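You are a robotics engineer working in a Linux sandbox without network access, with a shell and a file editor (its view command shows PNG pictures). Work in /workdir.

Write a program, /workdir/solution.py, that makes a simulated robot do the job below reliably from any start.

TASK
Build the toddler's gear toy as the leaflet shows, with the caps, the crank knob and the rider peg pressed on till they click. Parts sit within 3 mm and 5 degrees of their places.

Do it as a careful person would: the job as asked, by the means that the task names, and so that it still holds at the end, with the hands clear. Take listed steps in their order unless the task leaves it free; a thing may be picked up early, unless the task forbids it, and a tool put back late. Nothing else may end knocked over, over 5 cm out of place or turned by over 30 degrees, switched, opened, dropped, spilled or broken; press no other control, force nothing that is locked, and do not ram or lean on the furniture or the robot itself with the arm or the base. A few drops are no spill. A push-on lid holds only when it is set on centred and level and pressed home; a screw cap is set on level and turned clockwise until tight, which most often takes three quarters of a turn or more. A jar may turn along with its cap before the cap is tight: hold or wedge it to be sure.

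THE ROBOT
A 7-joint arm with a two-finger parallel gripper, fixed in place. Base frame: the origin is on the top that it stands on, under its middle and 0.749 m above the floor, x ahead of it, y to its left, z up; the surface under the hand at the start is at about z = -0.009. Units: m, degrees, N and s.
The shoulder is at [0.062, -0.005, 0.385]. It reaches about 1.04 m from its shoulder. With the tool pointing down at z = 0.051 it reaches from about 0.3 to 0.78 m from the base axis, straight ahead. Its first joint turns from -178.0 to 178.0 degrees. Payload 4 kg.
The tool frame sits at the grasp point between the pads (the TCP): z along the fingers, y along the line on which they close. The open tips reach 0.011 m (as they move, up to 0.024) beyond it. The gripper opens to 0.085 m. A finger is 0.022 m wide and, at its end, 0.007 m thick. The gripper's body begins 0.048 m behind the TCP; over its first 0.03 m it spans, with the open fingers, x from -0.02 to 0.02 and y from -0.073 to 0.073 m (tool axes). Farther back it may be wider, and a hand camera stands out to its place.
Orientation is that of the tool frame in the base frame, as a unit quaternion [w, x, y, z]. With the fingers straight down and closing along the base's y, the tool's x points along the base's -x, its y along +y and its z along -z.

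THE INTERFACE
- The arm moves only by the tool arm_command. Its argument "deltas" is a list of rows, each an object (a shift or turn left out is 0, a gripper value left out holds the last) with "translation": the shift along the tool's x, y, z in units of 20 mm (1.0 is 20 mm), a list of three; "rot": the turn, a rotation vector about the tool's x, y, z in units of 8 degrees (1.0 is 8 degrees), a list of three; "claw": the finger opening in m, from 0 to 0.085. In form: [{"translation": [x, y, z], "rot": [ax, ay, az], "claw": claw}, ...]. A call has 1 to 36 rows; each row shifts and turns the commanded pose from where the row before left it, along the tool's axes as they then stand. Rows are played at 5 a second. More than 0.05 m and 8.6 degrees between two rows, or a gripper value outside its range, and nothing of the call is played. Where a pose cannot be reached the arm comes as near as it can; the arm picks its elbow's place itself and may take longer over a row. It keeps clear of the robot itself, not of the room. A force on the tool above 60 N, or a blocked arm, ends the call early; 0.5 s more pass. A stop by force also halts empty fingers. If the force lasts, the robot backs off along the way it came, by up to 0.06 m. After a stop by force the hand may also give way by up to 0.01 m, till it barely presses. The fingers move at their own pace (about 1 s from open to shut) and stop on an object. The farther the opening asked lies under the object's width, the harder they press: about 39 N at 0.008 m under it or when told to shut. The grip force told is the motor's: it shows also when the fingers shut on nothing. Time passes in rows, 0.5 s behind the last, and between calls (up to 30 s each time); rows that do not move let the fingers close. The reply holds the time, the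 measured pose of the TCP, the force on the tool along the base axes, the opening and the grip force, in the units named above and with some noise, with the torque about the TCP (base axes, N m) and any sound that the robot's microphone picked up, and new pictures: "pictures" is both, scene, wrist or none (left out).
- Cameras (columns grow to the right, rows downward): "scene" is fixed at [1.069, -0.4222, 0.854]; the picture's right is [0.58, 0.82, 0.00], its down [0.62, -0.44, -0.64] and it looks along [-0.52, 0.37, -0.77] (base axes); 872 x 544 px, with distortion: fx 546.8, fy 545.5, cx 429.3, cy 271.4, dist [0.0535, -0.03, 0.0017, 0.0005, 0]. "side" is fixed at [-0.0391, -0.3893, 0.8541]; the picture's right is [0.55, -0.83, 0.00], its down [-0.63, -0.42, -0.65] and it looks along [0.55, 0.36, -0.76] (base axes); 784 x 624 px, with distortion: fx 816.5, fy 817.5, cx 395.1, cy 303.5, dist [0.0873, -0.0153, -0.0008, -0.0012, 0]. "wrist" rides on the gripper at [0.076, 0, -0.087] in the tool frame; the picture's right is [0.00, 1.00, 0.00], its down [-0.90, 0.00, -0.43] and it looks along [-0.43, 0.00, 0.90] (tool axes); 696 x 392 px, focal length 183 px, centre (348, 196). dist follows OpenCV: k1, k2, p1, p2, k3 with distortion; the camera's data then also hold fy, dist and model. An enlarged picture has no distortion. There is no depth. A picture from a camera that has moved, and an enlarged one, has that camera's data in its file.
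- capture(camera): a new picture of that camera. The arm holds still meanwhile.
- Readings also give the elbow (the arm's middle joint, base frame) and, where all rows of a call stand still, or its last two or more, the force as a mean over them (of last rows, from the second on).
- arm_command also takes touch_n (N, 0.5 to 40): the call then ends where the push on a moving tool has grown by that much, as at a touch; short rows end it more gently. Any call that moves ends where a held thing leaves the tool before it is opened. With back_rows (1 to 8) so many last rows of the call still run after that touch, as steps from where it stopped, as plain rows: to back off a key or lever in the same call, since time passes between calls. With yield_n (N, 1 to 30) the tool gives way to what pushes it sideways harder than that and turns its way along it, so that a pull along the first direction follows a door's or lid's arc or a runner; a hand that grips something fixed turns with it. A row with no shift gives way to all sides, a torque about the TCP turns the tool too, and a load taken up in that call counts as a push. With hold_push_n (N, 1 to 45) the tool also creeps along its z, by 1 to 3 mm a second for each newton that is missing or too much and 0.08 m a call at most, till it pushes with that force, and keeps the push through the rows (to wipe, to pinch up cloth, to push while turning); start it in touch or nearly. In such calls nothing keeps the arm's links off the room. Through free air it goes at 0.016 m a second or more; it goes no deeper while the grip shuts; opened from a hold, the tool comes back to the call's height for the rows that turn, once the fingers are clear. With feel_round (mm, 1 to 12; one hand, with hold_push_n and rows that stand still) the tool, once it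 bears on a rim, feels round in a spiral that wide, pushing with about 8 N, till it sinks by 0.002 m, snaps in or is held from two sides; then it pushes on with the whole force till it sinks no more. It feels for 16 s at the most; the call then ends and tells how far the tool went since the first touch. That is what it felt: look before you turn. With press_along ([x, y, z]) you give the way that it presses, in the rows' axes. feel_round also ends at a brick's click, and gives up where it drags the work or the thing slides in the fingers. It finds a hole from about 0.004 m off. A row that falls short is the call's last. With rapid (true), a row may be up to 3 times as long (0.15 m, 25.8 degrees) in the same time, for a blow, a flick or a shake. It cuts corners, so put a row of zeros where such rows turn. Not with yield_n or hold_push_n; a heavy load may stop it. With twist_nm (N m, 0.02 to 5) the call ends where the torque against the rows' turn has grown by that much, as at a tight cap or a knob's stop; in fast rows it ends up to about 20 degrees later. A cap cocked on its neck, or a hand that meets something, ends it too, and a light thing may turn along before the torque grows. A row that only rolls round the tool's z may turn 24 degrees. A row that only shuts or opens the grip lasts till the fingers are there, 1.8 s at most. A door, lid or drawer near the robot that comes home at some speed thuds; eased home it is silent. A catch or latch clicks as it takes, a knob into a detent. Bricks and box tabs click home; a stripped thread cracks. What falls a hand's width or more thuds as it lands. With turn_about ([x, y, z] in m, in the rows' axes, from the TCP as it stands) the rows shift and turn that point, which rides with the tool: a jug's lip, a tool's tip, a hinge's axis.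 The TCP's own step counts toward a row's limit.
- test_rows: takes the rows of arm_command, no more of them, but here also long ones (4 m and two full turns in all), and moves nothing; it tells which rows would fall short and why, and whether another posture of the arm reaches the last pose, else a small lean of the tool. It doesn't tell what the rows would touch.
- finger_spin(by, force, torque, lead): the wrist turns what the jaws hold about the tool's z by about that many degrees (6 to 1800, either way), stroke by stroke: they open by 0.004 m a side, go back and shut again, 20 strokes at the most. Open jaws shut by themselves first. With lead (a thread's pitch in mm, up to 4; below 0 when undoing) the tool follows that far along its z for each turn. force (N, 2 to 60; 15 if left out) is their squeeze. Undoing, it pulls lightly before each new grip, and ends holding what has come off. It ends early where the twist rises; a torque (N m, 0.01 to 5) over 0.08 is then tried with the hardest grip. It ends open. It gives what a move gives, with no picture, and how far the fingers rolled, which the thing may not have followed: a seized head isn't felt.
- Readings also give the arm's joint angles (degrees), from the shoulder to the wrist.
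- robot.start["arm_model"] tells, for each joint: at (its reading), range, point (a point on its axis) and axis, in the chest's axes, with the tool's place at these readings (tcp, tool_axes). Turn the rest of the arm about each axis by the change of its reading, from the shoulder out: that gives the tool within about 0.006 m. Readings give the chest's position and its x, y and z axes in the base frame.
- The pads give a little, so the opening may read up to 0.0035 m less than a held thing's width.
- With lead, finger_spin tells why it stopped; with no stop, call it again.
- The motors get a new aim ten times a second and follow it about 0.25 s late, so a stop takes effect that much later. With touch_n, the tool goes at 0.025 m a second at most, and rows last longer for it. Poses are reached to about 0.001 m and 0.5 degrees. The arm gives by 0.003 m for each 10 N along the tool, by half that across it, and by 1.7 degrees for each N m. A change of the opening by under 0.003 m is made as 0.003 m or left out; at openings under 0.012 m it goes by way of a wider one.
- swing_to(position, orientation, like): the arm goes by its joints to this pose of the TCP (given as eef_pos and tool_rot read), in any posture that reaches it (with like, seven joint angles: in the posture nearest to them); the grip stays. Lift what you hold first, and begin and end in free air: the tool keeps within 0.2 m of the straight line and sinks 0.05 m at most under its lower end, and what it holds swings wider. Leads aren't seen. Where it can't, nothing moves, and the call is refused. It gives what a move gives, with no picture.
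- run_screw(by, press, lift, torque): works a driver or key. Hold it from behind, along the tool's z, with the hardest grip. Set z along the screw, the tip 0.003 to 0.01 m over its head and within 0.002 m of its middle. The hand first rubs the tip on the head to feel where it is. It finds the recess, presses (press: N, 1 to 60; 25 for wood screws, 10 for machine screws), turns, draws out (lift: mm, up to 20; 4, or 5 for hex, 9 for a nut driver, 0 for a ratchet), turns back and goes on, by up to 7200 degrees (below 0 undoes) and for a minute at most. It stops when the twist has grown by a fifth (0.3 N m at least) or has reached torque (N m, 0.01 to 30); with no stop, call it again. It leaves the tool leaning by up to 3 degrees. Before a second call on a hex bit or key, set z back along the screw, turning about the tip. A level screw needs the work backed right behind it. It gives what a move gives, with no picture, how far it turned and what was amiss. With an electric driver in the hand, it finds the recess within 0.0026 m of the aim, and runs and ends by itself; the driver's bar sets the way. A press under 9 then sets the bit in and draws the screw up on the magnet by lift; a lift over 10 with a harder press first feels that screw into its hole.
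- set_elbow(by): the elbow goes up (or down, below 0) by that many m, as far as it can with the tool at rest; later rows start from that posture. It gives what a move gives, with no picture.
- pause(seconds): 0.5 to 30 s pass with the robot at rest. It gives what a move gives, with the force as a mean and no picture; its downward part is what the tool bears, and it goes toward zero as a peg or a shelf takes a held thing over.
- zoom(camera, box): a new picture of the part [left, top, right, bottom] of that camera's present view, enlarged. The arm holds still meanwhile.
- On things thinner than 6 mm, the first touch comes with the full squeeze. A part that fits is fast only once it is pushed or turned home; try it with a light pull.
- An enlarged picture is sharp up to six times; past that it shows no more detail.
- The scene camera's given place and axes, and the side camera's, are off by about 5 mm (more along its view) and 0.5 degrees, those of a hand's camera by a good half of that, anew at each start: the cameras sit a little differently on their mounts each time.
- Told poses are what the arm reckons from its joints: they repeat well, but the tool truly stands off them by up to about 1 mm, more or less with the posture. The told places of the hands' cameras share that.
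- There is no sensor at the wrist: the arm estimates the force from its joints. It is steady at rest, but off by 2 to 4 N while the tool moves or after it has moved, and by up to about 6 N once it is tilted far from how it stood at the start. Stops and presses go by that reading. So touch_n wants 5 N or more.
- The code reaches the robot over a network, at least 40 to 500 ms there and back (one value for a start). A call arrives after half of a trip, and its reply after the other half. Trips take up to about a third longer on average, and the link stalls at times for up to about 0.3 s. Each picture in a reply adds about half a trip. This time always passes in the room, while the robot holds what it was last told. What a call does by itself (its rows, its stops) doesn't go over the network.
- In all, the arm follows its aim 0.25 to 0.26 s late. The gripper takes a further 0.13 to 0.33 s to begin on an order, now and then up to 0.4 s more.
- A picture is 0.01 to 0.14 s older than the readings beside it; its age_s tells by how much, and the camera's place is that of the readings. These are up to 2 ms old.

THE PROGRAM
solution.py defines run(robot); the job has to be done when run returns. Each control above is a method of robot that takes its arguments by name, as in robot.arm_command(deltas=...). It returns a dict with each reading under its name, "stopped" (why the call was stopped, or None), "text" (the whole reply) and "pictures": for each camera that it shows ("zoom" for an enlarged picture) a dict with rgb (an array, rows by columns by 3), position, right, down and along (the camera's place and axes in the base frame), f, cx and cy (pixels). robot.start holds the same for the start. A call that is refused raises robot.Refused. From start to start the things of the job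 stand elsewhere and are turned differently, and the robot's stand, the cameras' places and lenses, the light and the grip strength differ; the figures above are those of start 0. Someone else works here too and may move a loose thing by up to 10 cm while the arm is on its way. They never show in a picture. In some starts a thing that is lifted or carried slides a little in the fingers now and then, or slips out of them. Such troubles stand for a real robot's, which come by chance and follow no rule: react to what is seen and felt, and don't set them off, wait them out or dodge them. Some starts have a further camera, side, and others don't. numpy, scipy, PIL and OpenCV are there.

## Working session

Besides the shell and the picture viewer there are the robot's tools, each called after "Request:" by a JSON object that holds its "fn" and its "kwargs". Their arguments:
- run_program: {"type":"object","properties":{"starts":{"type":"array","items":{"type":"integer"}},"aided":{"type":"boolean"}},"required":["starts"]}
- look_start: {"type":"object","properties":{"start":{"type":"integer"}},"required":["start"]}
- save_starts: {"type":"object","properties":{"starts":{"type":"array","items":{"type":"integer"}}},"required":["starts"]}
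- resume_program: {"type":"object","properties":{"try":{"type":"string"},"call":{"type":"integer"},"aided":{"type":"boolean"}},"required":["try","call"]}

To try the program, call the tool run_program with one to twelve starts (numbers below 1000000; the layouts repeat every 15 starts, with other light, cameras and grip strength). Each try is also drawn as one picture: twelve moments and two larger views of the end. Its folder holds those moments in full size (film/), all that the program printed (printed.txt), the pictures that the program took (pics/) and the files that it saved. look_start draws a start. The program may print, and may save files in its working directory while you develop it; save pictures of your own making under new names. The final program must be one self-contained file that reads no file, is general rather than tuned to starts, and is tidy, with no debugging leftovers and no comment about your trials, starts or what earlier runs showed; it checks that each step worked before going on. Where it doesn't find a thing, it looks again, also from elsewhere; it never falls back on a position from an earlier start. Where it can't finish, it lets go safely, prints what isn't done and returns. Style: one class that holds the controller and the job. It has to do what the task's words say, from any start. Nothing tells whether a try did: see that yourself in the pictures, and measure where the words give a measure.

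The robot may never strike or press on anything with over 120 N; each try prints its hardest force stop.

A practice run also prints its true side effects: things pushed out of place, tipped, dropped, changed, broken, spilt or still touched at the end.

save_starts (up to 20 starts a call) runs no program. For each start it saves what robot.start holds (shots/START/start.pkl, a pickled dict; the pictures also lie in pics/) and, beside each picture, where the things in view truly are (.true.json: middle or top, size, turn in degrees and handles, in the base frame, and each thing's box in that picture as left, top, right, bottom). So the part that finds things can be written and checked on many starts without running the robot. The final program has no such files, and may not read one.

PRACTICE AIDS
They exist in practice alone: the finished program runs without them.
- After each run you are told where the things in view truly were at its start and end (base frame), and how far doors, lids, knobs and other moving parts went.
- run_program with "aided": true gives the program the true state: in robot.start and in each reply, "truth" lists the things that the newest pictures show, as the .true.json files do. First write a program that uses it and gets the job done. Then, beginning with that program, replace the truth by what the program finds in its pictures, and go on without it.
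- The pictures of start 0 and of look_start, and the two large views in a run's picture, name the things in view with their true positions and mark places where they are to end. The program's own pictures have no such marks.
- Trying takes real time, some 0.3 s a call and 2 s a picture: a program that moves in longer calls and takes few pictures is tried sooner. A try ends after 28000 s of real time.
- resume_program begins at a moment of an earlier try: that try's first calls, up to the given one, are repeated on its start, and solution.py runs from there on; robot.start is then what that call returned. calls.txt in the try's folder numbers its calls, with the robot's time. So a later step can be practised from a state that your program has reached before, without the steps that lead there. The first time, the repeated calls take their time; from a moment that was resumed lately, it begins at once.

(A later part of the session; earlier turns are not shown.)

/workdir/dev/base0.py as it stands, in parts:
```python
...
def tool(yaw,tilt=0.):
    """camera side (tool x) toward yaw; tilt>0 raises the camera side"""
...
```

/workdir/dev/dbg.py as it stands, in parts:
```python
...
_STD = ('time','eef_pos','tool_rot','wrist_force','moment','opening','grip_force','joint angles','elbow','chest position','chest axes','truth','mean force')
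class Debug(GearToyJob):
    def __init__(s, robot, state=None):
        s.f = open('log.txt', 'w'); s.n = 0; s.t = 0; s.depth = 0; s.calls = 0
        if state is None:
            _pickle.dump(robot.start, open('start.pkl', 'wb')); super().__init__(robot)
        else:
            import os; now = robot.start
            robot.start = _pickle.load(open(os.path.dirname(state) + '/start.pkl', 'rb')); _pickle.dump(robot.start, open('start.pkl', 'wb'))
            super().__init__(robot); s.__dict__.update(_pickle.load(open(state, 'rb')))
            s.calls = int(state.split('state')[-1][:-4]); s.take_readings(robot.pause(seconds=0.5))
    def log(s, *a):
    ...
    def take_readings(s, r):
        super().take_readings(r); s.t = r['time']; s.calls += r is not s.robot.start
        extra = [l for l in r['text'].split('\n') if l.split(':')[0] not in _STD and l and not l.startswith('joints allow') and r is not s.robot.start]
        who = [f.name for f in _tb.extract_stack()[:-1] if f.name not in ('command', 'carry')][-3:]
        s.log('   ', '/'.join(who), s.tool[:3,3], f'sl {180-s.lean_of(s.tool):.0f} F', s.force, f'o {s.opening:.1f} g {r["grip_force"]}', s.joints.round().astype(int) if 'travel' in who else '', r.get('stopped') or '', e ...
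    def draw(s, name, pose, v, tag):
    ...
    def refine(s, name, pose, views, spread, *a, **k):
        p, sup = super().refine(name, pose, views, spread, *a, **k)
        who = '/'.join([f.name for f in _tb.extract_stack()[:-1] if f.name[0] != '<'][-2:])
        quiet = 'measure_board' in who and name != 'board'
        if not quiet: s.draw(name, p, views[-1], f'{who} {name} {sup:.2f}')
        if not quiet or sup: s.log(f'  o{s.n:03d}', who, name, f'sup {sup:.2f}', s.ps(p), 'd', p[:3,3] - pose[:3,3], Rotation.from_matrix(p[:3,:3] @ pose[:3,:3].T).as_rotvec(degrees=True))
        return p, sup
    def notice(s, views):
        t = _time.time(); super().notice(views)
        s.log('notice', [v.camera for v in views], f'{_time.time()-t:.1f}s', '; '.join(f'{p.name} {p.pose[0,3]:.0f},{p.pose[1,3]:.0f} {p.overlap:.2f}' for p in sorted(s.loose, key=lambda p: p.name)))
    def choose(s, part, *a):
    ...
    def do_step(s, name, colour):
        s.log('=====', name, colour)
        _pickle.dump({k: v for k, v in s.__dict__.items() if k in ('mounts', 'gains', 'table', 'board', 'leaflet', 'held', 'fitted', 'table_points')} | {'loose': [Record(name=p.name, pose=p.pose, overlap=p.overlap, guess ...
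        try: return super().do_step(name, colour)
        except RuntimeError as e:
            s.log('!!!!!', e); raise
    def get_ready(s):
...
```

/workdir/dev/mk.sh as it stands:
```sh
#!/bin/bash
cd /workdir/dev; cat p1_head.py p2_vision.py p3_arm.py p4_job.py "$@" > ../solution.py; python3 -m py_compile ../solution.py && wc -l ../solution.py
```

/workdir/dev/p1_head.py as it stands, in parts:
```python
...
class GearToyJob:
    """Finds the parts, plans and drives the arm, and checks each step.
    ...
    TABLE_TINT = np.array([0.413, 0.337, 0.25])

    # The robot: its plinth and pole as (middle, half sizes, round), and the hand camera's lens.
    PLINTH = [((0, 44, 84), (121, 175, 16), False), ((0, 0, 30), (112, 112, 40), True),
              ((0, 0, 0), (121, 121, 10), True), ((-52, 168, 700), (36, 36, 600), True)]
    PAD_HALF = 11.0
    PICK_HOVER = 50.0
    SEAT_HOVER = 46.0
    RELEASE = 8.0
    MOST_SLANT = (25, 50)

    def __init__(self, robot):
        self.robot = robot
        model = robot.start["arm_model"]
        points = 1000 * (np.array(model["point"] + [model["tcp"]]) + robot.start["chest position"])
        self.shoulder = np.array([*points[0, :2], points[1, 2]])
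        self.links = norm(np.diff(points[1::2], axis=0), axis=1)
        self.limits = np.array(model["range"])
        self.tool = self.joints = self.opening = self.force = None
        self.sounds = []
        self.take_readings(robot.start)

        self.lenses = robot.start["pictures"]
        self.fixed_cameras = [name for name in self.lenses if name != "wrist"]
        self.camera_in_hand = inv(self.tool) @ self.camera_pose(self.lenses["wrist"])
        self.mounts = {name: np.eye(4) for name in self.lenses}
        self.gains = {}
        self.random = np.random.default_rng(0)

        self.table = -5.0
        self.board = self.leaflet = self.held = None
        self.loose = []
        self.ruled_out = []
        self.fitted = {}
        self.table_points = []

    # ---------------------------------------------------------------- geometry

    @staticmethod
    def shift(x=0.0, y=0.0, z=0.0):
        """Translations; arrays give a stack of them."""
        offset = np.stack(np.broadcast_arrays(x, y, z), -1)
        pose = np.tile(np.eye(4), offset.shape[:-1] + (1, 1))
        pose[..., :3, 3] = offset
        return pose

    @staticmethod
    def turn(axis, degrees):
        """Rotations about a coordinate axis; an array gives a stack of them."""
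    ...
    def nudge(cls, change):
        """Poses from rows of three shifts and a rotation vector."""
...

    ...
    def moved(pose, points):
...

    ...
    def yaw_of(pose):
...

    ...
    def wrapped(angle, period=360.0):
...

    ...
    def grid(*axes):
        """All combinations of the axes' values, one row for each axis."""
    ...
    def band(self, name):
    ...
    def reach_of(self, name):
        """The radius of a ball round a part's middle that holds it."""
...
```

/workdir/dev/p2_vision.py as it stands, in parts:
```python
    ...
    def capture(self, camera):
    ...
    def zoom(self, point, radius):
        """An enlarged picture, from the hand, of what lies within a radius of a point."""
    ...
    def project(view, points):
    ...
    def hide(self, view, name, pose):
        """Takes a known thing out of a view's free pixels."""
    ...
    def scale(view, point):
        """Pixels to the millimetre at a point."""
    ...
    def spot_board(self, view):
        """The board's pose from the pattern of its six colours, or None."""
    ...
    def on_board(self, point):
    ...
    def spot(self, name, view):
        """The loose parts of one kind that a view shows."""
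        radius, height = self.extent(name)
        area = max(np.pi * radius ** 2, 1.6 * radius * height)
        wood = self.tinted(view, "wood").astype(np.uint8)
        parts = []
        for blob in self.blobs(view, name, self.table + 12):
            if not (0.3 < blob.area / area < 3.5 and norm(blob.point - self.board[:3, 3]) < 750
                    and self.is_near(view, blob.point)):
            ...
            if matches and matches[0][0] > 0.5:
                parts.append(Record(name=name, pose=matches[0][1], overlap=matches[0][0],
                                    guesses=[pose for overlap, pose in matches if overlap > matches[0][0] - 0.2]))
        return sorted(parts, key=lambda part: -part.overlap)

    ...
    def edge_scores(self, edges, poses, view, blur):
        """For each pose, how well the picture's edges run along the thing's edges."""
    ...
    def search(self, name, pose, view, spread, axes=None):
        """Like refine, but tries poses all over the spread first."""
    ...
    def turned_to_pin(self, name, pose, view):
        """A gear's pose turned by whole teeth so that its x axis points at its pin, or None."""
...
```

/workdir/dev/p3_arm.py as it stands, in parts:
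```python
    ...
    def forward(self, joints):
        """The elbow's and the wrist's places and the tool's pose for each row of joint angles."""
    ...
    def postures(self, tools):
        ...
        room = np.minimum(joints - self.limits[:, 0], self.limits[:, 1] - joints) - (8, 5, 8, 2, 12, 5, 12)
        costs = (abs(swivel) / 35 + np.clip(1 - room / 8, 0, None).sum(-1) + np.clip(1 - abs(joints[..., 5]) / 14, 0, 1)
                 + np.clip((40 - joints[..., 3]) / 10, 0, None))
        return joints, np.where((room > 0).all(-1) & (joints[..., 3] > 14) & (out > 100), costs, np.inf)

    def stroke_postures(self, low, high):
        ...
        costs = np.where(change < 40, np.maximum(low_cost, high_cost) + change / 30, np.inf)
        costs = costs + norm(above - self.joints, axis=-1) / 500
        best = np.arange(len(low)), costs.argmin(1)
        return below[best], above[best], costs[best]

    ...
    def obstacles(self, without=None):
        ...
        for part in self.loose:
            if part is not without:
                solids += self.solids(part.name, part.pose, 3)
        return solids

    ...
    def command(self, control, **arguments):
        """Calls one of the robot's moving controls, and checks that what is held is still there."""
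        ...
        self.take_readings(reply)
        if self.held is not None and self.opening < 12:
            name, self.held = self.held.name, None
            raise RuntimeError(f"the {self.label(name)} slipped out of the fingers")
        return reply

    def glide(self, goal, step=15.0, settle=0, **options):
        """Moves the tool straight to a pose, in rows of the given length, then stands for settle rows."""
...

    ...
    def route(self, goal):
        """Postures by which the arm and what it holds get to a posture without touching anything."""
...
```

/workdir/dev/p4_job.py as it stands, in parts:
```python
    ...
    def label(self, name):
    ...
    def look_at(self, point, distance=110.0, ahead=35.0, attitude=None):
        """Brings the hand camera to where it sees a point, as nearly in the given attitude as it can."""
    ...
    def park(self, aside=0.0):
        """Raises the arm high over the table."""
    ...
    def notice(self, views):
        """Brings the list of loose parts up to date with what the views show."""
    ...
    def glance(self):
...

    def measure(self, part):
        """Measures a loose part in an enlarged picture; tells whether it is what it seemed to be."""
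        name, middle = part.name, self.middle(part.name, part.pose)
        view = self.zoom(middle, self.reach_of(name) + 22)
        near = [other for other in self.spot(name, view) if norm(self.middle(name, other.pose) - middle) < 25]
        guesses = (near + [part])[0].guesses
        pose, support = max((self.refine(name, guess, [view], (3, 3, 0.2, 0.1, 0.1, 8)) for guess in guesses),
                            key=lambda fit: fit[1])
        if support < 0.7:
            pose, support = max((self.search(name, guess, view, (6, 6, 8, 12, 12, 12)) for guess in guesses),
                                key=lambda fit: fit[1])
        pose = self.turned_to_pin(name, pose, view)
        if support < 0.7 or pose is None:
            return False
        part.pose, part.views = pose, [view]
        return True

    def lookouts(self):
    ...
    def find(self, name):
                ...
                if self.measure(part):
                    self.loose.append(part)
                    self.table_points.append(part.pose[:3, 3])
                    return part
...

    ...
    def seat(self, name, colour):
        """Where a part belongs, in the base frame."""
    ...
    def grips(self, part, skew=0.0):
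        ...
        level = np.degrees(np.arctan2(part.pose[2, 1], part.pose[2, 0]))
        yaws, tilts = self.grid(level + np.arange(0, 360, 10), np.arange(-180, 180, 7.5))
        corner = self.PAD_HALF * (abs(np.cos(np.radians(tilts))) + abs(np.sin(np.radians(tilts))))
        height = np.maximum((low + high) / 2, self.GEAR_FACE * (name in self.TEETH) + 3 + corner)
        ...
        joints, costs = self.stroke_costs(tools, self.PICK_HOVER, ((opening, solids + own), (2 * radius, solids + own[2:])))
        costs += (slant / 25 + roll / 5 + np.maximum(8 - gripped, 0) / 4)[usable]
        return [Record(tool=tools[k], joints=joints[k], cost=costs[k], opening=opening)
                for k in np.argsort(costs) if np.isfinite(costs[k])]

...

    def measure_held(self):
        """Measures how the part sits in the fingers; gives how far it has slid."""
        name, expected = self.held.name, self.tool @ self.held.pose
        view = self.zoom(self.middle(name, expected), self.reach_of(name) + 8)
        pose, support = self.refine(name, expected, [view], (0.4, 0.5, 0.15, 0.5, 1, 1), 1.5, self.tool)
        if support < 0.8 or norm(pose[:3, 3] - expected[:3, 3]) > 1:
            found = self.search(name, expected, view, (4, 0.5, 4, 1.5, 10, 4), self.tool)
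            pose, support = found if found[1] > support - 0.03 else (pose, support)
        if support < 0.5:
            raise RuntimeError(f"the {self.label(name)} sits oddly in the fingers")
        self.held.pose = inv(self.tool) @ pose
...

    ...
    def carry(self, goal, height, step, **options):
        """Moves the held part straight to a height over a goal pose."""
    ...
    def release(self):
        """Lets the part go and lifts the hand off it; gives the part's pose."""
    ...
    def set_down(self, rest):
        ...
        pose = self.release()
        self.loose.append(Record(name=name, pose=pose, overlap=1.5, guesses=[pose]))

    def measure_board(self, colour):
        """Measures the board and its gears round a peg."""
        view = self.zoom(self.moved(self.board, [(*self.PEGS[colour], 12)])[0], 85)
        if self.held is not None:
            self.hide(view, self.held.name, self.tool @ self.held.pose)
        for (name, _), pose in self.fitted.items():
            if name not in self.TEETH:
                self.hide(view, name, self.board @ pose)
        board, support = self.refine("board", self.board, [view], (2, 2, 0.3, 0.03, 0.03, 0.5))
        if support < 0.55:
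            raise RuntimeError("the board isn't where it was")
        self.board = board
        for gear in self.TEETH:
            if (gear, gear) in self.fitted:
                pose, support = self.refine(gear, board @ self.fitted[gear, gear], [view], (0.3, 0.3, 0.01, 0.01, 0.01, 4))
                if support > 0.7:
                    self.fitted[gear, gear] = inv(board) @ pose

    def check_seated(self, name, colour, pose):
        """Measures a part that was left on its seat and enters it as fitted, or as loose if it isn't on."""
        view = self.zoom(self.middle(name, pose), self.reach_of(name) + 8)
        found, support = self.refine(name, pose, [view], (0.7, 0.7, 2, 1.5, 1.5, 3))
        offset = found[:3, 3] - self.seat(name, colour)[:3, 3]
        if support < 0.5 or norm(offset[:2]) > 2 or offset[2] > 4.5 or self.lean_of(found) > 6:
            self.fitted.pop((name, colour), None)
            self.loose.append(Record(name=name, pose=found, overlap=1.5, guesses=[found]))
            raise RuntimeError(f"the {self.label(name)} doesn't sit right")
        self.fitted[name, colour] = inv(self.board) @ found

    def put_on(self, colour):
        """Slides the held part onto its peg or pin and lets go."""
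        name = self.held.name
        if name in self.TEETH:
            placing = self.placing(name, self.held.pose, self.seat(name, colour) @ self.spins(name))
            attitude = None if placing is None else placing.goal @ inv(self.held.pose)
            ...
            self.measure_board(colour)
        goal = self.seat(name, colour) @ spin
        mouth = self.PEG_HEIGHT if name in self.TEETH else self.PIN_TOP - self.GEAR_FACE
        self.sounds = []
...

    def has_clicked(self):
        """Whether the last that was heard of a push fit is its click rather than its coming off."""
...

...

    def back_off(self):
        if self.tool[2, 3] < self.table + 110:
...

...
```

```bash
cd /workdir/dev; cat > ed.py <<'E'
import re
class F:
    def __init__(s,n): s.n='/workdir/dev/'+n; s.s=open(s.n).read()
    def __enter__(s): return s
    def __exit__(s,*a):
        if a[0] is None: open(s.n,'w').write(s.s)
    def rep(s,a,b):
        assert s.s.count(a)==1,(s.s.count(a),a); s.s=s.s.replace(a,b)
    def fn(s,name,text):
        m=re.search(r'(    @\w+\n)?    def '+name+r'\(.*?\n(?=\n(    def |    @|    # ---|\ndef )|\n*\Z)',s.s,re.S); assert m,name
        s.s=s.s[:m.start()]+(text.lstrip('\n') if text else '')+s.s[m.end()+(not text):]
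E
python3 - <<'E'
from ed import F
with F('p2_vision.py') as f:
    f.fn('search','''
    def locate(self, name, pose, view, spread, wider, axes=None):
        """Like refine; where that fits badly, it tries poses all over a wider spread."""
        best = self.refine(name, pose, [view], spread, 2.0, axes)
        edges = self.edges(name, pose, view)
        if best[1] > 0.78 or len(edges) < 15:
            return best
        frame = np.eye(4) if axes is None else axes.copy()
        frame[:3, 3] = self.middle(name, pose)
        edges, changes = edges[::len(edges) // 80 + 1], np.zeros((1, 6))
        for share, blur in ((1, 1.2), (0.3, 0.9), (0.12, 0.6)):
            changes = self.random.choice(changes, 5000) + self.random.normal(size=(5000, 6)) * wider * share
            poses = frame @ self.nudge(changes) @ inv(frame) @ pose
            order = np.argsort(-self.edge_scores(edges, poses, view, blur * self.scale(view, frame[:3, 3])))
            changes, poses = changes[order[:300]], poses[order[:1500]]
        pixels = self.project(view, self.moved(poses, edges[:, :3])) / self.scale(view, frame[:3, 3])
        fits = []
        while len(poses) and len(fits) < 8:
            fits.append(self.refine(name, poses[0], [view], np.multiply(wider, 0.3), 1.5, axes))
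            other = norm(pixels - pixels[0], axis=2).mean(1) > 1.5
            poses, pixels = poses[other], pixels[other]
        found = max(fits, key=lambda fit: fit[1])
        return found if found[1] > best[1] + 0.08 else best
''')
with F('p3_arm.py') as f:
    f.rep('''        costs = (abs(swivel) / 35 + np.clip(1 - room / 8, 0, None).sum(-1) + np.clip(1 - abs(joints[..., 5]) / 14, 0, 1)
                 + np.clip((40 - joints[..., 3]) / 10, 0, None))
''','''        costs = abs(swivel) / 35 + np.maximum(1 - room / 8, 0).sum(-1) + np.maximum(4 - joints[..., 3] / 10, 0)
''')
    f.rep('''        costs = costs + norm(above - self.joints, axis=-1) / 500
''','''        costs += (change > 0) * np.maximum(1 - np.minimum(abs(below), abs(above))[..., 5] / 10, 0)
        costs += norm(above - self.joints, axis=-1) / 500 + self.variety * self.random.random(costs.shape)
''')
    f.fn('travel','''
    def stops_on(self, path):
        """Postures along a path, close enough to swing between, and one wherever the wrist passes straight."""
        for start, end in zip(path, path[1:]):
            corners = [start, end]
            if start[5] * end[5] < 0 and abs(end[5]) > 5 and self.held is not None:
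                corners.insert(1, start + (end - start) * (abs(start[5]) + 3) / abs(end[5] - start[5]))
            for near, far in zip(corners, corners[1:]):
                yield from np.linspace(near, far, int((abs(far - near) / (50, 50, 50, 50, 70, 60, 400)).max()) + 2)[1:]

    def travel(self, tool, joints):
        """Swings the arm to a tool pose in the given posture."""
        stops = np.array(list(self.stops_on(self.route(joints))))
        for pose, like in zip([*self.forward(stops)[2][:-1], tool], stops):
            reply = self.command("swing_to", position=(pose[:3, 3] / 1000).tolist(), like=like.tolist(),
                                 orientation=np.roll(Rotation.from_matrix(pose[:3, :3]).as_quat(), 1).tolist())
            if reply["stopped"]:
                raise RuntimeError(f"the arm was stopped on its way: {reply['stopped']}")
        self.command("pause", seconds=0.5)
''')
    f.rep('''        if self.held is not None and self.opening < 12:
            name, self.held = self.held.name, None
''','''        if self.held is not None and self.opening < 2 * self.band(self.held.name)[0] - 7.5:
            name, self.held, self.lost_at = self.held.name, None, np.r_[self.tool[:2, 3], self.table]
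''')
    f.rep("step=15.0, settle=0,","step=10.0, settle=2,")
    f.rep('''            if part is not without:
''','''            if part is not without and (part.views or not self.on_board(part.pose[:3, 3])):
''')
with F('p2_vision.py') as f:
    f.rep("overlap=matches[0][0],\n","overlap=matches[0][0], views=[],\n")
with F('p1_head.py') as f:
    f.rep("self.board = self.leaflet = self.held = None","self.board = self.leaflet = self.held = self.lost_at = None")
    f.rep("        self.random = np","        self.variety = 0.0\n        self.random = np")
    f.rep("        self.fitted = {}\n","        self.fitted = {}\n        self.done = []\n")
with F('p4_job.py') as f:
    f.fn('measure','''
    def measure(self, part):
        """Measures a loose part in an enlarged picture; tells whether it is what it seemed to be."""
        name, middle = part.name, self.middle(part.name, part.pose)
        view = self.zoom(middle, self.reach_of(name) + 22)
        near = [other for other in self.spot(name, view) if norm(self.middle(name, other.pose) - middle) < 25]
        guesses, resting = (near + [part])[0].guesses, (3, 3, 0.2, 0.1, 0.1, 8)
        fits = [self.refine(name, guess, [view], resting) for guess in guesses]
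        if max(support for _, support in fits) < 0.7:
            fits = [self.locate(name, guess, view, resting, (6, 6, 8, 12, 12, 12)) for guess in guesses]
        pose, support = max(fits, key=lambda fit: fit[1])
        pose = self.turned_to_pin(name, pose, view)
        if support < 0.62 or pose is None:
            return False
        part.pose, part.views = pose, [view]
        return True
''')
    f.rep('''                    self.loose.append(part)
''','''                    self.loose = [other for other in self.loose if other.name != name or name == "cap"] + [part]
''')
    f.rep('''        yaws, tilts = self.grid(level + np.arange(0, 360, 10), np.arange(-180, 180, 7.5))
''','''        yaws, tilts = self.grid(level * (name not in self.TEETH) + np.arange(0, 360, 11.25), np.arange(-180, 180, 7.5))
''')
    f.rep('''        costs += (slant / 25 + roll / 5 + np.maximum(8 - gripped, 0) / 4)[usable]
''','''        off_flats = abs(self.wrapped(yaws - 22.5, 45)) * (name in self.PIN_RADIUS)
        costs += (slant / 25 + roll / 5 + np.maximum(8 - gripped, 0) / 4 + off_flats / 8)[usable]
''')
    f.fn('measure_held','''
    def measure_held(self):
        """Measures how the part sits in the fingers."""
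        name, expected = self.held.name, self.tool @ self.held.pose
        view = self.zoom(self.middle(name, expected), self.reach_of(name) + 8)
        pose, support = self.locate(name, expected, view, (0.4, 0.5, 0.15, 0.5, 1, 1), (4, 0.5, 4, 3, 10, 8), self.tool)
        if support < 0.5:
            raise RuntimeError(f"the {self.label(name)} sits oddly in the fingers")
        self.held.pose = inv(self.tool) @ pose
''')
    f.rep('''        self.loose.append(Record(name=name, pose=pose, overlap=1.5, guesses=[pose]))
''','''        self.leave(name, pose)

    def leave(self, name, pose):
        self.loose.append(Record(name=name, pose=pose, overlap=1.5, views=[], guesses=[pose]))

    def find_board(self):
        """Finds the board anew once it has been moved."""
        self.park()
        for view in [self.capture(camera) for camera in self.fixed_cameras][::-1]:
            board = self.spot_board(view)
            self.board = self.board if board is None else board
        self.look_at(self.board[:3, 3], 150, 75)
        board = self.spot_board(self.capture("wrist"))
        if board is not None:
            view = self.zoom(board[:3, 3], 125)
            self.board = self.locate("board", board, view, (3, 3, 0.2, 0.03, 0.03, 1), (5, 5, 0.1, 0.01, 0.01, 2))[0]
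''')
    f.fn('measure_board','''
    def measure_board(self, colour):
        """Measures the board, and how its gears are turned, round a peg."""
        view = self.zoom(self.moved(self.board, [(*self.PEGS[colour], 12)])[0], 85)
        if self.held is not None:
            self.hide(view, self.held.name, self.tool @ self.held.pose)
        for (name, _), pose in self.fitted.items():
            if name not in self.TEETH:
                self.hide(view, name, self.board @ pose)
        gears = {}
        for gear in self.TEETH:
            if (gear, gear) in self.fitted and len(self.edges(gear, self.board @ self.fitted[gear, gear], view)) > 50:
                pose, support = self.locate(gear, self.board @ self.fitted[gear, gear], view,
                                            (1, 1, 0.05, 0.05, 0.05, 3), (1, 1, 0.05, 0.05, 0.05, 60 / self.TEETH[gear]))
                if support > 0.65:
                    gears[gear] = self.turn_gear(gear, pose)
        board, support = self.locate("board", self.board, view, (2, 2, 0.2, 0.03, 0.03, 0.3), (3, 3, 0.1, 0.01, 0.01, 1))
        if support < 0.6:
            self.find_board()
            raise RuntimeError("the board wasn't where it had been")
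        self.board = board
        self.fitted.update({(gear, gear): inv(board) @ pose for gear, pose in gears.items()})

    def turn_gear(self, gear, pose):
        """Notes how far a gear on the board has turned, taking the nearest tooth; gives its pose."""
        change = self.yaw_of(inv(self.board @ self.fitted[gear, gear]) @ pose)
        turned = self.wrapped(change, 360 / self.TEETH[gear])
        peg = self.shift(*self.PEGS[gear])
        for name, colour in self.fitted:
            if colour == gear:
                self.fitted[name, colour] = peg @ self.turn(self.Z, turned) @ inv(peg) @ self.fitted[name, colour]
        self.fitted[gear, gear] = peg @ self.turn(self.Z, self.yaw_of(self.fitted[gear, gear]))
        return pose @ self.turn(self.Z, turned - change)
''')
    f.rep('''self.refine(name, pose, [view], (0.7, 0.7, 2, 1.5, 1.5, 3))''','''self.locate(name, pose, view, (0.7, 0.7, 1.5, 1, 1, 3), (1, 1, 3, 2, 2, 6))''')
    f.rep('''            self.loose.append(Record(name=name, pose=found, overlap=1.5, guesses=[found]))
''','''            self.leave(name, found)
''')
    a=f.s.index('        goal = self.seat(name, colour) @ spin\n'); b=f.s.index('    def has_clicked')
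    f.s=f.s[:a]+'''        self.sounds = []
        self.slide_on(self.seat(name, colour) @ spin)
        self.check_seated(name, colour, self.release())

    def slide_on(self, goal):
        """Lowers the held part over its peg or pin, feeling round for it where it catches."""
        name = self.held.name
        mouth, bottom, engaged = (self.PEG_HEIGHT, 0, 9) if name in self.TEETH else (self.PIN_TOP - self.GEAR_FACE, 0, 4)

        def height():
            return (self.tool @ self.held.pose)[2, 3] - goal[2, 3]

        self.carry(goal, mouth + 6, 8)
        self.carry(goal, mouth + 2, 2)
        idle = self.force[2]
        self.carry(goal, bottom, 3, touch_n=7)
        for width in (2, 4):
            if height() > (self.GEAR_FACE + 3 if name in self.TEETH else engaged):
                self.command("arm_command", deltas=[{}] * 3, hold_push_n=8, feel_round=width,
                             press_along=(-self.tool[2, :3]).tolist())
        self.command("pause", seconds=0.5)
        if self.force[2] - idle > 3:
            self.glide(self.shift(z=self.GIVE * (self.force[2] - idle - 1)) @ self.tool)
        if height() > engaged:
            raise RuntimeError(f"the {self.label(name)} doesn't slide on")

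'''+f.s[b:]
    a=f.s.index('    def back_off')
    f.s=f.s[:a]+'''    def recover(self):
        """Lifts the hand clear after a mishap, and looks where things are now."""
        if self.tool[2, 3] < self.table + 110:
            self.glide(self.shift(z=40) @ self.tool, touch_n=15)
        if self.table_points:
            self.glance()
        if self.lost_at is not None:
            place, self.lost_at = self.lost_at, None
            self.look_at(place, 170)
            self.notice([self.capture("wrist")])

    def persist(self, action, *arguments):
        """Tries an action until it works, in more varied ways each time; tells whether it did."""
        for attempt in range(self.ATTEMPTS):
            self.variety = 0.4 * max(attempt - 1, 0)
            try:
                if attempt:
                    self.recover()
                action(*arguments)
                return True
            except RuntimeError as trouble:
                print(f"Trouble: {trouble}.")
        return False

    def withdraw(self):
        if self.held is not None:
            self.set_down(np.eye(4))
        self.park()

    def build(self):
        if self.persist(self.get_ready):
            for step in self.STEPS:
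                if not self.persist(self.do_step, *step):
                    break
                self.done.append(step)
        self.persist(self.withdraw)
        for name, colour in self.STEPS[len(self.done):]:
            print(f"Not done: the {self.label(name)} at the {colour} peg.")


def run(robot):
    GearToyJob(robot).build()
'''
with F('p1_head.py') as f:
    f.rep("    RELEASE = 8.0\n","    RELEASE = 8.0\n    GIVE = 0.4\n    ATTEMPTS = 8\n")
with F('dbg.py') as f:
    f.rep("overlap=p.overlap,","overlap=p.overlap, views=[],")
    f.rep("'fitted', ","'fitted', 'done', ")
    f.rep('''        p, sup = super().refine(name, pose, views, spread, *a, **k)
''','''        p, sup = super().refine(name, pose, views, spread, *a, **k)
        s.count += 1
        return (p, sup) if s.depth else s.report(name, pose, views, p, sup)
    def locate(s, name, pose, view, *a):
        s.depth = 1; s.count = 0
        p, sup = super().locate(name, pose, view, *a); s.depth = 0
        return s.report(name, pose, [view], p, sup, 'WIDE' * (s.count > 1))
    def report(s, name, pose, views, p, sup, note=''):
''')
    f.rep("_tb.extract_stack()[:-1] if f.name[0] != '<'","_tb.extract_stack()[:-2] if f.name[0] != '<'")
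    f.rep("as_rotvec(degrees=True))","as_rotvec(degrees=True), note)")
    f.rep("s.depth = 0; s.calls = 0","s.depth = 0; s.calls = 0; s.count = 0")
    f.rep("s.log('!!!!!', e); raise","s.log('!!!!!', e); print(s.calls, end=' '); raise")
    f.rep("r.get('stopped') or '', extra or ''","(r.get('stopped') or '')[:60], [e for e in extra if not e.startswith('stopped')] or ''")
    f.rep("class Debug(GearToyJob):\n","class Debug(GearToyJob):\n    ATTEMPTS = 5\n")
E
./mk.sh dbg.py
```

```text
1482 ../solution.py
```

Request:
{"fn": "run_program", "kwargs": {"starts": [0,2,3,7,8,11]}}

```text
start 0: the program ran to its end; ended at 759 s after 506 calls; force stops 0; side effects: none; picture: runs/014_start0/film.png
truly, at the start (base frame, m): gear board middle [0.533, 0.035, 0.019], turned -13.0 degrees; toy gear middle [0.298, 0.085, 0.003], turned -109.0 degrees; toy gear middle [0.27, -0.074, 0.003], turned 121.0 degrees; toy gear middle [0.342, 0.244, 0.003], turned 17.0 degrees; toy gear middle [0.77, -0.096, 0.003], turned 5.0 degrees; toy gear middle [0.936, -0.027, 0.003], turned 66.0 degrees; toy gear middle [0.778, 0.016, 0.003], turned -15.0 degrees; peg cap middle [0.493, -0.137, 0.0], turned 161.0 degrees; peg cap middle [0.589, 0.154, 0.0], turned 35.0 degrees; peg cap middle [0.402, -0.087, 0.0], turned 126.0 degrees; peg cap middle [0.459, 0.193, 0.0], turned 51.0 degrees; peg cap middle [0.546, -0.183, 0.0], turned -156.0 degrees; peg cap middle [0.781, 0.149, 0.0], turned -46.0 degrees; crank knob middle [0.176, 0.271, 0.002], turned 122.0 degrees; rider peg middle [0.835, -0.222, 0.003], turned -42.0 degrees
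truly, at the end (base frame, m): gear board middle [0.533, 0.035, 0.019], turned -13.0 degrees; toy gear middle [0.436, 0.044, 0.025], turned -12.0 degrees; toy gear middle [0.493, 0.09, 0.025], turned 120.0 degrees; toy gear middle [0.53, 0.042, 0.025], turned -33.0 degrees; toy gear middle [0.547, -0.021, 0.025], turned -49.0 degrees; toy gear middle [0.604, -0.016, 0.025], turned 71.0 degrees; toy gear middle [0.642, 0.047, 0.025], turned -117.0 degrees; peg cap middle [0.546, -0.021, 0.047], turned 179.0 degrees; peg cap middle [0.436, 0.044, 0.047], turned 23.0 degrees; peg cap middle [0.493, 0.09, 0.047], turned 143.0 degrees; peg cap middle [0.53, 0.041, 0.047], turned 25.0 degrees; peg cap middle [0.604, -0.016, 0.047], turned -139.0 degrees; peg cap middle [0.642, 0.047, 0.047], turned -59.0 degrees; crank knob middle [0.466, 0.038, 0.052], turned -12.0 degrees; rider peg middle [0.52, -0.159, 0.02], turned 26.0 degrees
479 Trouble: a move was refused: it found no way there; nothing moved.
482 Trouble: a move was refused: it found no way there; nothing moved.
484 Trouble: a move was refused: it found no way there; nothing moved.
486 Trouble: a move was refused: it found no way there; nothing moved.
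488 Trouble: a move was refused: it found no way there; nothing moved.
Not done: the rider at the purple peg.
END 13 of 14, t 758.7 calls 501

start 2: the program ran to its end; ended at 890 s after 559 calls; force stops 0; side effects: none; picture: runs/014_start2/film.png
truly, at the start (base frame, m): gear board middle [0.464, 0.263, 0.023], turned -125.0 degrees; toy gear middle [0.501, 0.534, 0.008], turned 159.0 degrees; toy gear middle [0.714, 0.596, 0.008], turned 0.0 degrees; toy gear middle [0.614, 0.452, 0.008], turned 162.0 degrees; toy gear middle [0.327, 0.088, 0.008], turned -95.0 degrees; toy gear middle [0.264, 0.247, 0.008], turned 38.0 degrees; toy gear middle [0.352, -0.145, 0.008], turned -41.0 degrees; peg cap middle [0.694, 0.516, 0.004], turned 62.0 degrees; peg cap middle [0.637, 0.256, 0.004], turned -136.0 degrees; peg cap middle [0.497, 0.01, 0.004], turned 122.0 degrees; peg cap middle [0.535, 0.129, 0.004], turned -27.0 degrees; peg cap middle [0.592, 0.082, 0.004], turned 178.0 degrees; peg cap middle [0.715, 0.274, 0.004], turned 177.0 degrees; crank knob middle [0.697, 0.383, 0.006], turned -142.0 degrees; rider peg middle [0.154, -0.016, 0.007], turned -103.0 degrees; leaflet middle [0.721, 0.002, 0.128], turned -126.0 degrees
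truly, at the end (base frame, m): gear board middle [0.465, 0.263, 0.023], turned -125.0 degrees; toy gear middle [0.51, 0.35, 0.03], turned -125.0 degrees; toy gear middle [0.531, 0.28, 0.03], turned 99.0 degrees; toy gear middle [0.472, 0.264, 0.03], turned 124.0 degrees; toy gear middle [0.408, 0.272, 0.03], turned -123.0 degrees; toy gear middle [0.391, 0.217, 0.03], turned 32.0 degrees; toy gear middle [0.434, 0.158, 0.03], turned 130.0 degrees; peg cap middle [0.435, 0.158, 0.051], turned 162.0 degrees; peg cap middle [0.531, 0.279, 0.051], turned -125.0 degrees; peg cap middle [0.51, 0.349, 0.051], turned 161.0 degrees; peg cap middle [0.408, 0.272, 0.051], turned -2.0 degrees; peg cap middle [0.391, 0.217, 0.051], turned -157.0 degrees; peg cap middle [0.472, 0.264, 0.051], turned -173.0 degrees; crank knob middle [0.493, 0.324, 0.056], turned 100.0 degrees; rider peg middle [0.416, 0.18, 0.059], turned 118.0 degrees
539 Trouble: a move was refused: it found no way there; nothing moved.
END 14 of 14, t 889.5 calls 558

start 3: the program ran to its end; ended at 1036 s after 553 calls; force stops 0; side effects: none; picture: runs/014_start3/film.png
truly, at the start (base frame, m): gear board middle [0.454, 0.293, 0.026], turned 10.0 degrees; toy gear middle [0.177, 0.24, 0.01], turned -87.0 degrees; toy gear middle [0.037, 0.257, 0.01], turned 134.0 degrees; toy gear middle [0.13, 0.455, 0.01], turned -62.0 degrees; toy gear middle [0.862, 0.215, 0.01], turned 8.0 degrees; toy gear middle [0.872, 0.449, 0.01], turned 68.0 degrees; toy gear middle [0.68, 0.474, 0.01], turned -163.0 degrees; peg cap middle [0.481, 0.459, 0.006], turned 39.0 degrees; peg cap middle [0.423, 0.124, 0.006], turned 13.0 degrees; peg cap middle [0.719, 0.234, 0.006], turned -91.0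 degrees; peg cap middle [0.302, 0.443, 0.006], turned 82.0 degrees; peg cap middle [0.751, 0.185, 0.006], turned -110.0 degrees; peg cap middle [0.539, 0.484, 0.006], turned -168.0 degrees; crank knob middle [0.212, 0.331, 0.008], turned 0.0 degrees; rider peg middle [0.673, 0.209, 0.009], turned 86.0 degrees
truly, at the end (base frame, m): gear board middle [0.454, 0.293, 0.026], turned 10.0 degrees; toy gear middle [0.361, 0.263, 0.032], turned 10.0 degrees; toy gear middle [0.396, 0.328, 0.032], turned 99.0 degrees; toy gear middle [0.448, 0.298, 0.032], turned -129.0 degrees; toy gear middle [0.487, 0.247, 0.032], turned 126.0 degrees; toy gear middle [0.538, 0.274, 0.032], turned 107.0 degrees; toy gear middle [0.549, 0.347, 0.032], turned -108.0 degrees; peg cap middle [0.361, 0.263, 0.054], turned 20.0 degrees; peg cap middle [0.395, 0.328, 0.054], turned 53.0 degrees; peg cap middle [0.549, 0.346, 0.054], turned -81.0 degrees; peg cap middle [0.448, 0.297, 0.054], turned 62.0 degrees; peg cap middle [0.539, 0.274, 0.054], turned -100.0 degrees; peg cap middle [0.488, 0.247, 0.054], turned 173.0 degrees; crank knob middle [0.392, 0.268, 0.058], turned -110.0 degrees; rider peg middle [0.54, 0.319, 0.066], turned -110.0 degrees
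510 Trouble: the rider doesn't sit right.
521 Trouble: the rider has moved.
531 Trouble: the rider has moved.
541 Trouble: the rider has moved.
551 Trouble: the rider has moved.
Not done: the rider at the purple peg.
END 13 of 14, t 1035.7 calls 553

start 7: the program ran to its end; ended at 933 s after 508 calls; force stops 0; side effects: none; picture: runs/014_start7/film.png
truly, at the start (base frame, m): gear board middle [0.428, 0.244, 0.027], turned -124.0 degrees; toy gear middle [0.554, 0.457, 0.012], turned 147.0 degrees; toy gear middle [0.502, 0.625, 0.012], turned -2.0 degrees; toy gear middle [0.691, 0.286, 0.012], turned 139.0 degrees; toy gear middle [0.166, 0.002, 0.012], turned 143.0 degrees; toy gear middle [0.196, 0.099, 0.012], turned 112.0 degrees; toy gear middle [0.358, -0.155, 0.012], turned -132.0 degrees; peg cap middle [0.652, 0.206, 0.008], turned 39.0 degrees; peg cap middle [0.283, 0.069, 0.008], turned -114.0 degrees; peg cap middle [0.426, 0.01, 0.008], turned -40.0 degrees; peg cap middle [0.368, -0.059, 0.008], turned 57.0 degrees; peg cap middle [0.624, 0.347, 0.008], turned 102.0 degrees; peg cap middle [0.583, 0.16, 0.008], turned 85.0 degrees; crank knob middle [0.836, 0.427, 0.01], turned 90.0 degrees; rider peg middle [0.488, -0.012, 0.011], turned -25.0 degrees; leaflet middle [0.744, 0.075, 0.132], turned -125.0 degrees
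truly, at the end (base frame, m): gear board middle [0.428, 0.244, 0.027], turned -124.0 degrees; toy gear middle [0.472, 0.332, 0.034], turned -122.0 degrees; toy gear middle [0.494, 0.262, 0.034], turned 52.0 degrees; toy gear middle [0.436, 0.245, 0.034], turned 157.0 degrees; toy gear middle [0.372, 0.253, 0.034], turned 117.0 degrees; toy gear middle [0.356, 0.197, 0.034], turned 143.0 degrees; toy gear middle [0.401, 0.138, 0.034], turned 131.0 degrees; peg cap middle [0.436, 0.245, 0.056], turned 50.0 degrees; peg cap middle [0.372, 0.252, 0.056], turned -117.0 degrees; peg cap middle [0.356, 0.196, 0.056], turned -14.0 degrees; peg cap middle [0.401, 0.139, 0.056], turned 82.0 degrees; peg cap middle [0.494, 0.262, 0.056], turned 97.0 degrees; peg cap middle [0.472, 0.332, 0.056], turned 112.0 degrees; crank knob middle [0.456, 0.306, 0.06], turned 77.0 degrees; rider peg middle [0.384, 0.158, 0.063], turned -50.0 degrees
445 Trouble: a move was refused: it found no way there; nothing moved.
END 14 of 14, t 932.6 calls 507

start 8: the program ran to its end; ended at 960 s after 542 calls; force stops 0; side effects: none; picture: runs/014_start8/film.png
truly, at the start (base frame, m): gear board middle [0.235, -0.226, 0.024], turned -89.0 degrees; toy gear middle [0.196, 0.025, 0.009], turned 167.0 degrees; toy gear middle [0.313, 0.238, 0.009], turned 125.0 degrees; toy gear middle [0.343, 0.051, 0.009], turned 20.0 degrees; toy gear middle [0.168, -0.534, 0.009], turned -117.0 degrees; toy gear middle [0.046, -0.453, 0.009], turned -95.0 degrees; toy gear middle [0.317, -0.459, 0.009], turned -105.0 degrees; peg cap middle [0.438, -0.165, 0.005], turned -10.0 degrees; peg cap middle [0.411, -0.092, 0.005], turned 171.0 degrees; peg cap middle [0.085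, -0.252, 0.005], turned -28.0 degrees; peg cap middle [0.046, -0.192, 0.005], turned -136.0 degrees; peg cap middle [0.43, -0.4, 0.005], turned 76.0 degrees; peg cap middle [0.364, -0.101, 0.005], turned 10.0 degrees; crank knob middle [0.343, 0.146, 0.023], turned -122.0 degrees; rider peg middle [0.399, -0.278, 0.008], turned 166.0 degrees
truly, at the end (base frame, m): gear board middle [0.235, -0.227, 0.024], turned -89.0 degrees; toy gear middle [0.22, -0.13, 0.031], turned -88.0 degrees; toy gear middle [0.279, -0.173, 0.031], turned -1.0 degrees; toy gear middle [0.241, -0.221, 0.031], turned -49.0 degrees; toy gear middle [0.184, -0.253, 0.031], turned -167.0 degrees; toy gear middle [0.204, -0.307, 0.031], turned -74.0 degrees; toy gear middle [0.273, -0.328, 0.031], turned 166.0 degrees; peg cap middle [0.184, -0.253, 0.052], turned -54.0 degrees; peg cap middle [0.273, -0.328, 0.052], turned 128.0 degrees; peg cap middle [0.22, -0.13, 0.052], turned 48.0 degrees; peg cap middle [0.204, -0.307, 0.052], turned -74.0 degrees; peg cap middle [0.278, -0.174, 0.052], turned 92.0 degrees; peg cap middle [0.24, -0.221, 0.052], turned -18.0 degrees; crank knob middle [0.221, -0.161, 0.057], turned 88.0 degrees; rider peg middle [0.246, -0.321, 0.06], turned -113.0 degrees
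64 Trouble: the yellow gear has moved.
END 14 of 14, t 959.7 calls 542

start 11: the program ran to its end; ended at 952 s after 537 calls; force stops 0; side effects: none; picture: runs/014_start11/film.png
truly, at the start (base frame, m): gear board middle [0.401, -0.118, 0.02], turned -168.0 degrees; toy gear middle [0.615, -0.005, 0.004], turned 109.0 degrees; toy gear middle [0.793, -0.086, 0.004], turned -91.0 degrees; toy gear middle [0.638, -0.233, 0.004], turned 19.0 degrees; toy gear middle [0.139, -0.213, 0.004], turned -172.0 degrees; toy gear middle [-0.06, -0.291, 0.004], turned -82.0 degrees; toy gear middle [0.127, -0.357, 0.004], turned -113.0 degrees; peg cap middle [0.471, -0.236, 0.0], turned -64.0 degrees; peg cap middle [0.425, -0.305, 0.0], turned -107.0 degrees; peg cap middle [0.781, -0.198, 0.0], turned -147.0 degrees; peg cap middle [0.327, -0.269, 0.0], turned 164.0 degrees; peg cap middle [0.532, -0.224, 0.0], turned 96.0 degrees; peg cap middle [0.554, -0.282, 0.0], turned -161.0 degrees; crank knob middle [0.632, -0.11, 0.003], turned 74.0 degrees; rider peg middle [0.174, -0.042, 0.004], turned 11.0 degrees; leaflet middle [0.46, -0.466, 0.124], turned -168.0 degrees
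truly, at the end (base frame, m): gear board middle [0.401, -0.118, 0.02], turned -168.0 degrees; toy gear middle [0.494, -0.086, 0.026], turned -168.0 degrees; toy gear middle [0.461, -0.151, 0.026], turned -34.0 degrees; toy gear middle [0.407, -0.122, 0.026], turned 18.0 degrees; toy gear middle [0.366, -0.073, 0.026], turned -163.0 degrees; toy gear middle [0.316, -0.101, 0.026], turned 23.0 degrees; toy gear middle [0.308, -0.175, 0.026], turned 85.0 degrees; peg cap middle [0.493, -0.086, 0.048], turned -37.0 degrees; peg cap middle [0.407, -0.122, 0.048], turned -81.0 degrees; peg cap middle [0.308, -0.174, 0.048], turned -60.0 degrees; peg cap middle [0.366, -0.073, 0.048], turned -170.0 degrees; peg cap middle [0.461, -0.151, 0.048], turned 93.0 degrees; peg cap middle [0.316, -0.102, 0.048], turned -173.0 degrees; crank knob middle [0.463, -0.093, 0.052], turned 85.0 degrees; rider peg middle [0.31, -0.149, 0.056], turned -107.0 degrees; leaflet middle [0.46, -0.466, 0.124], turned -168.0 degrees
END 14 of 14, t 951.9 calls 537
```

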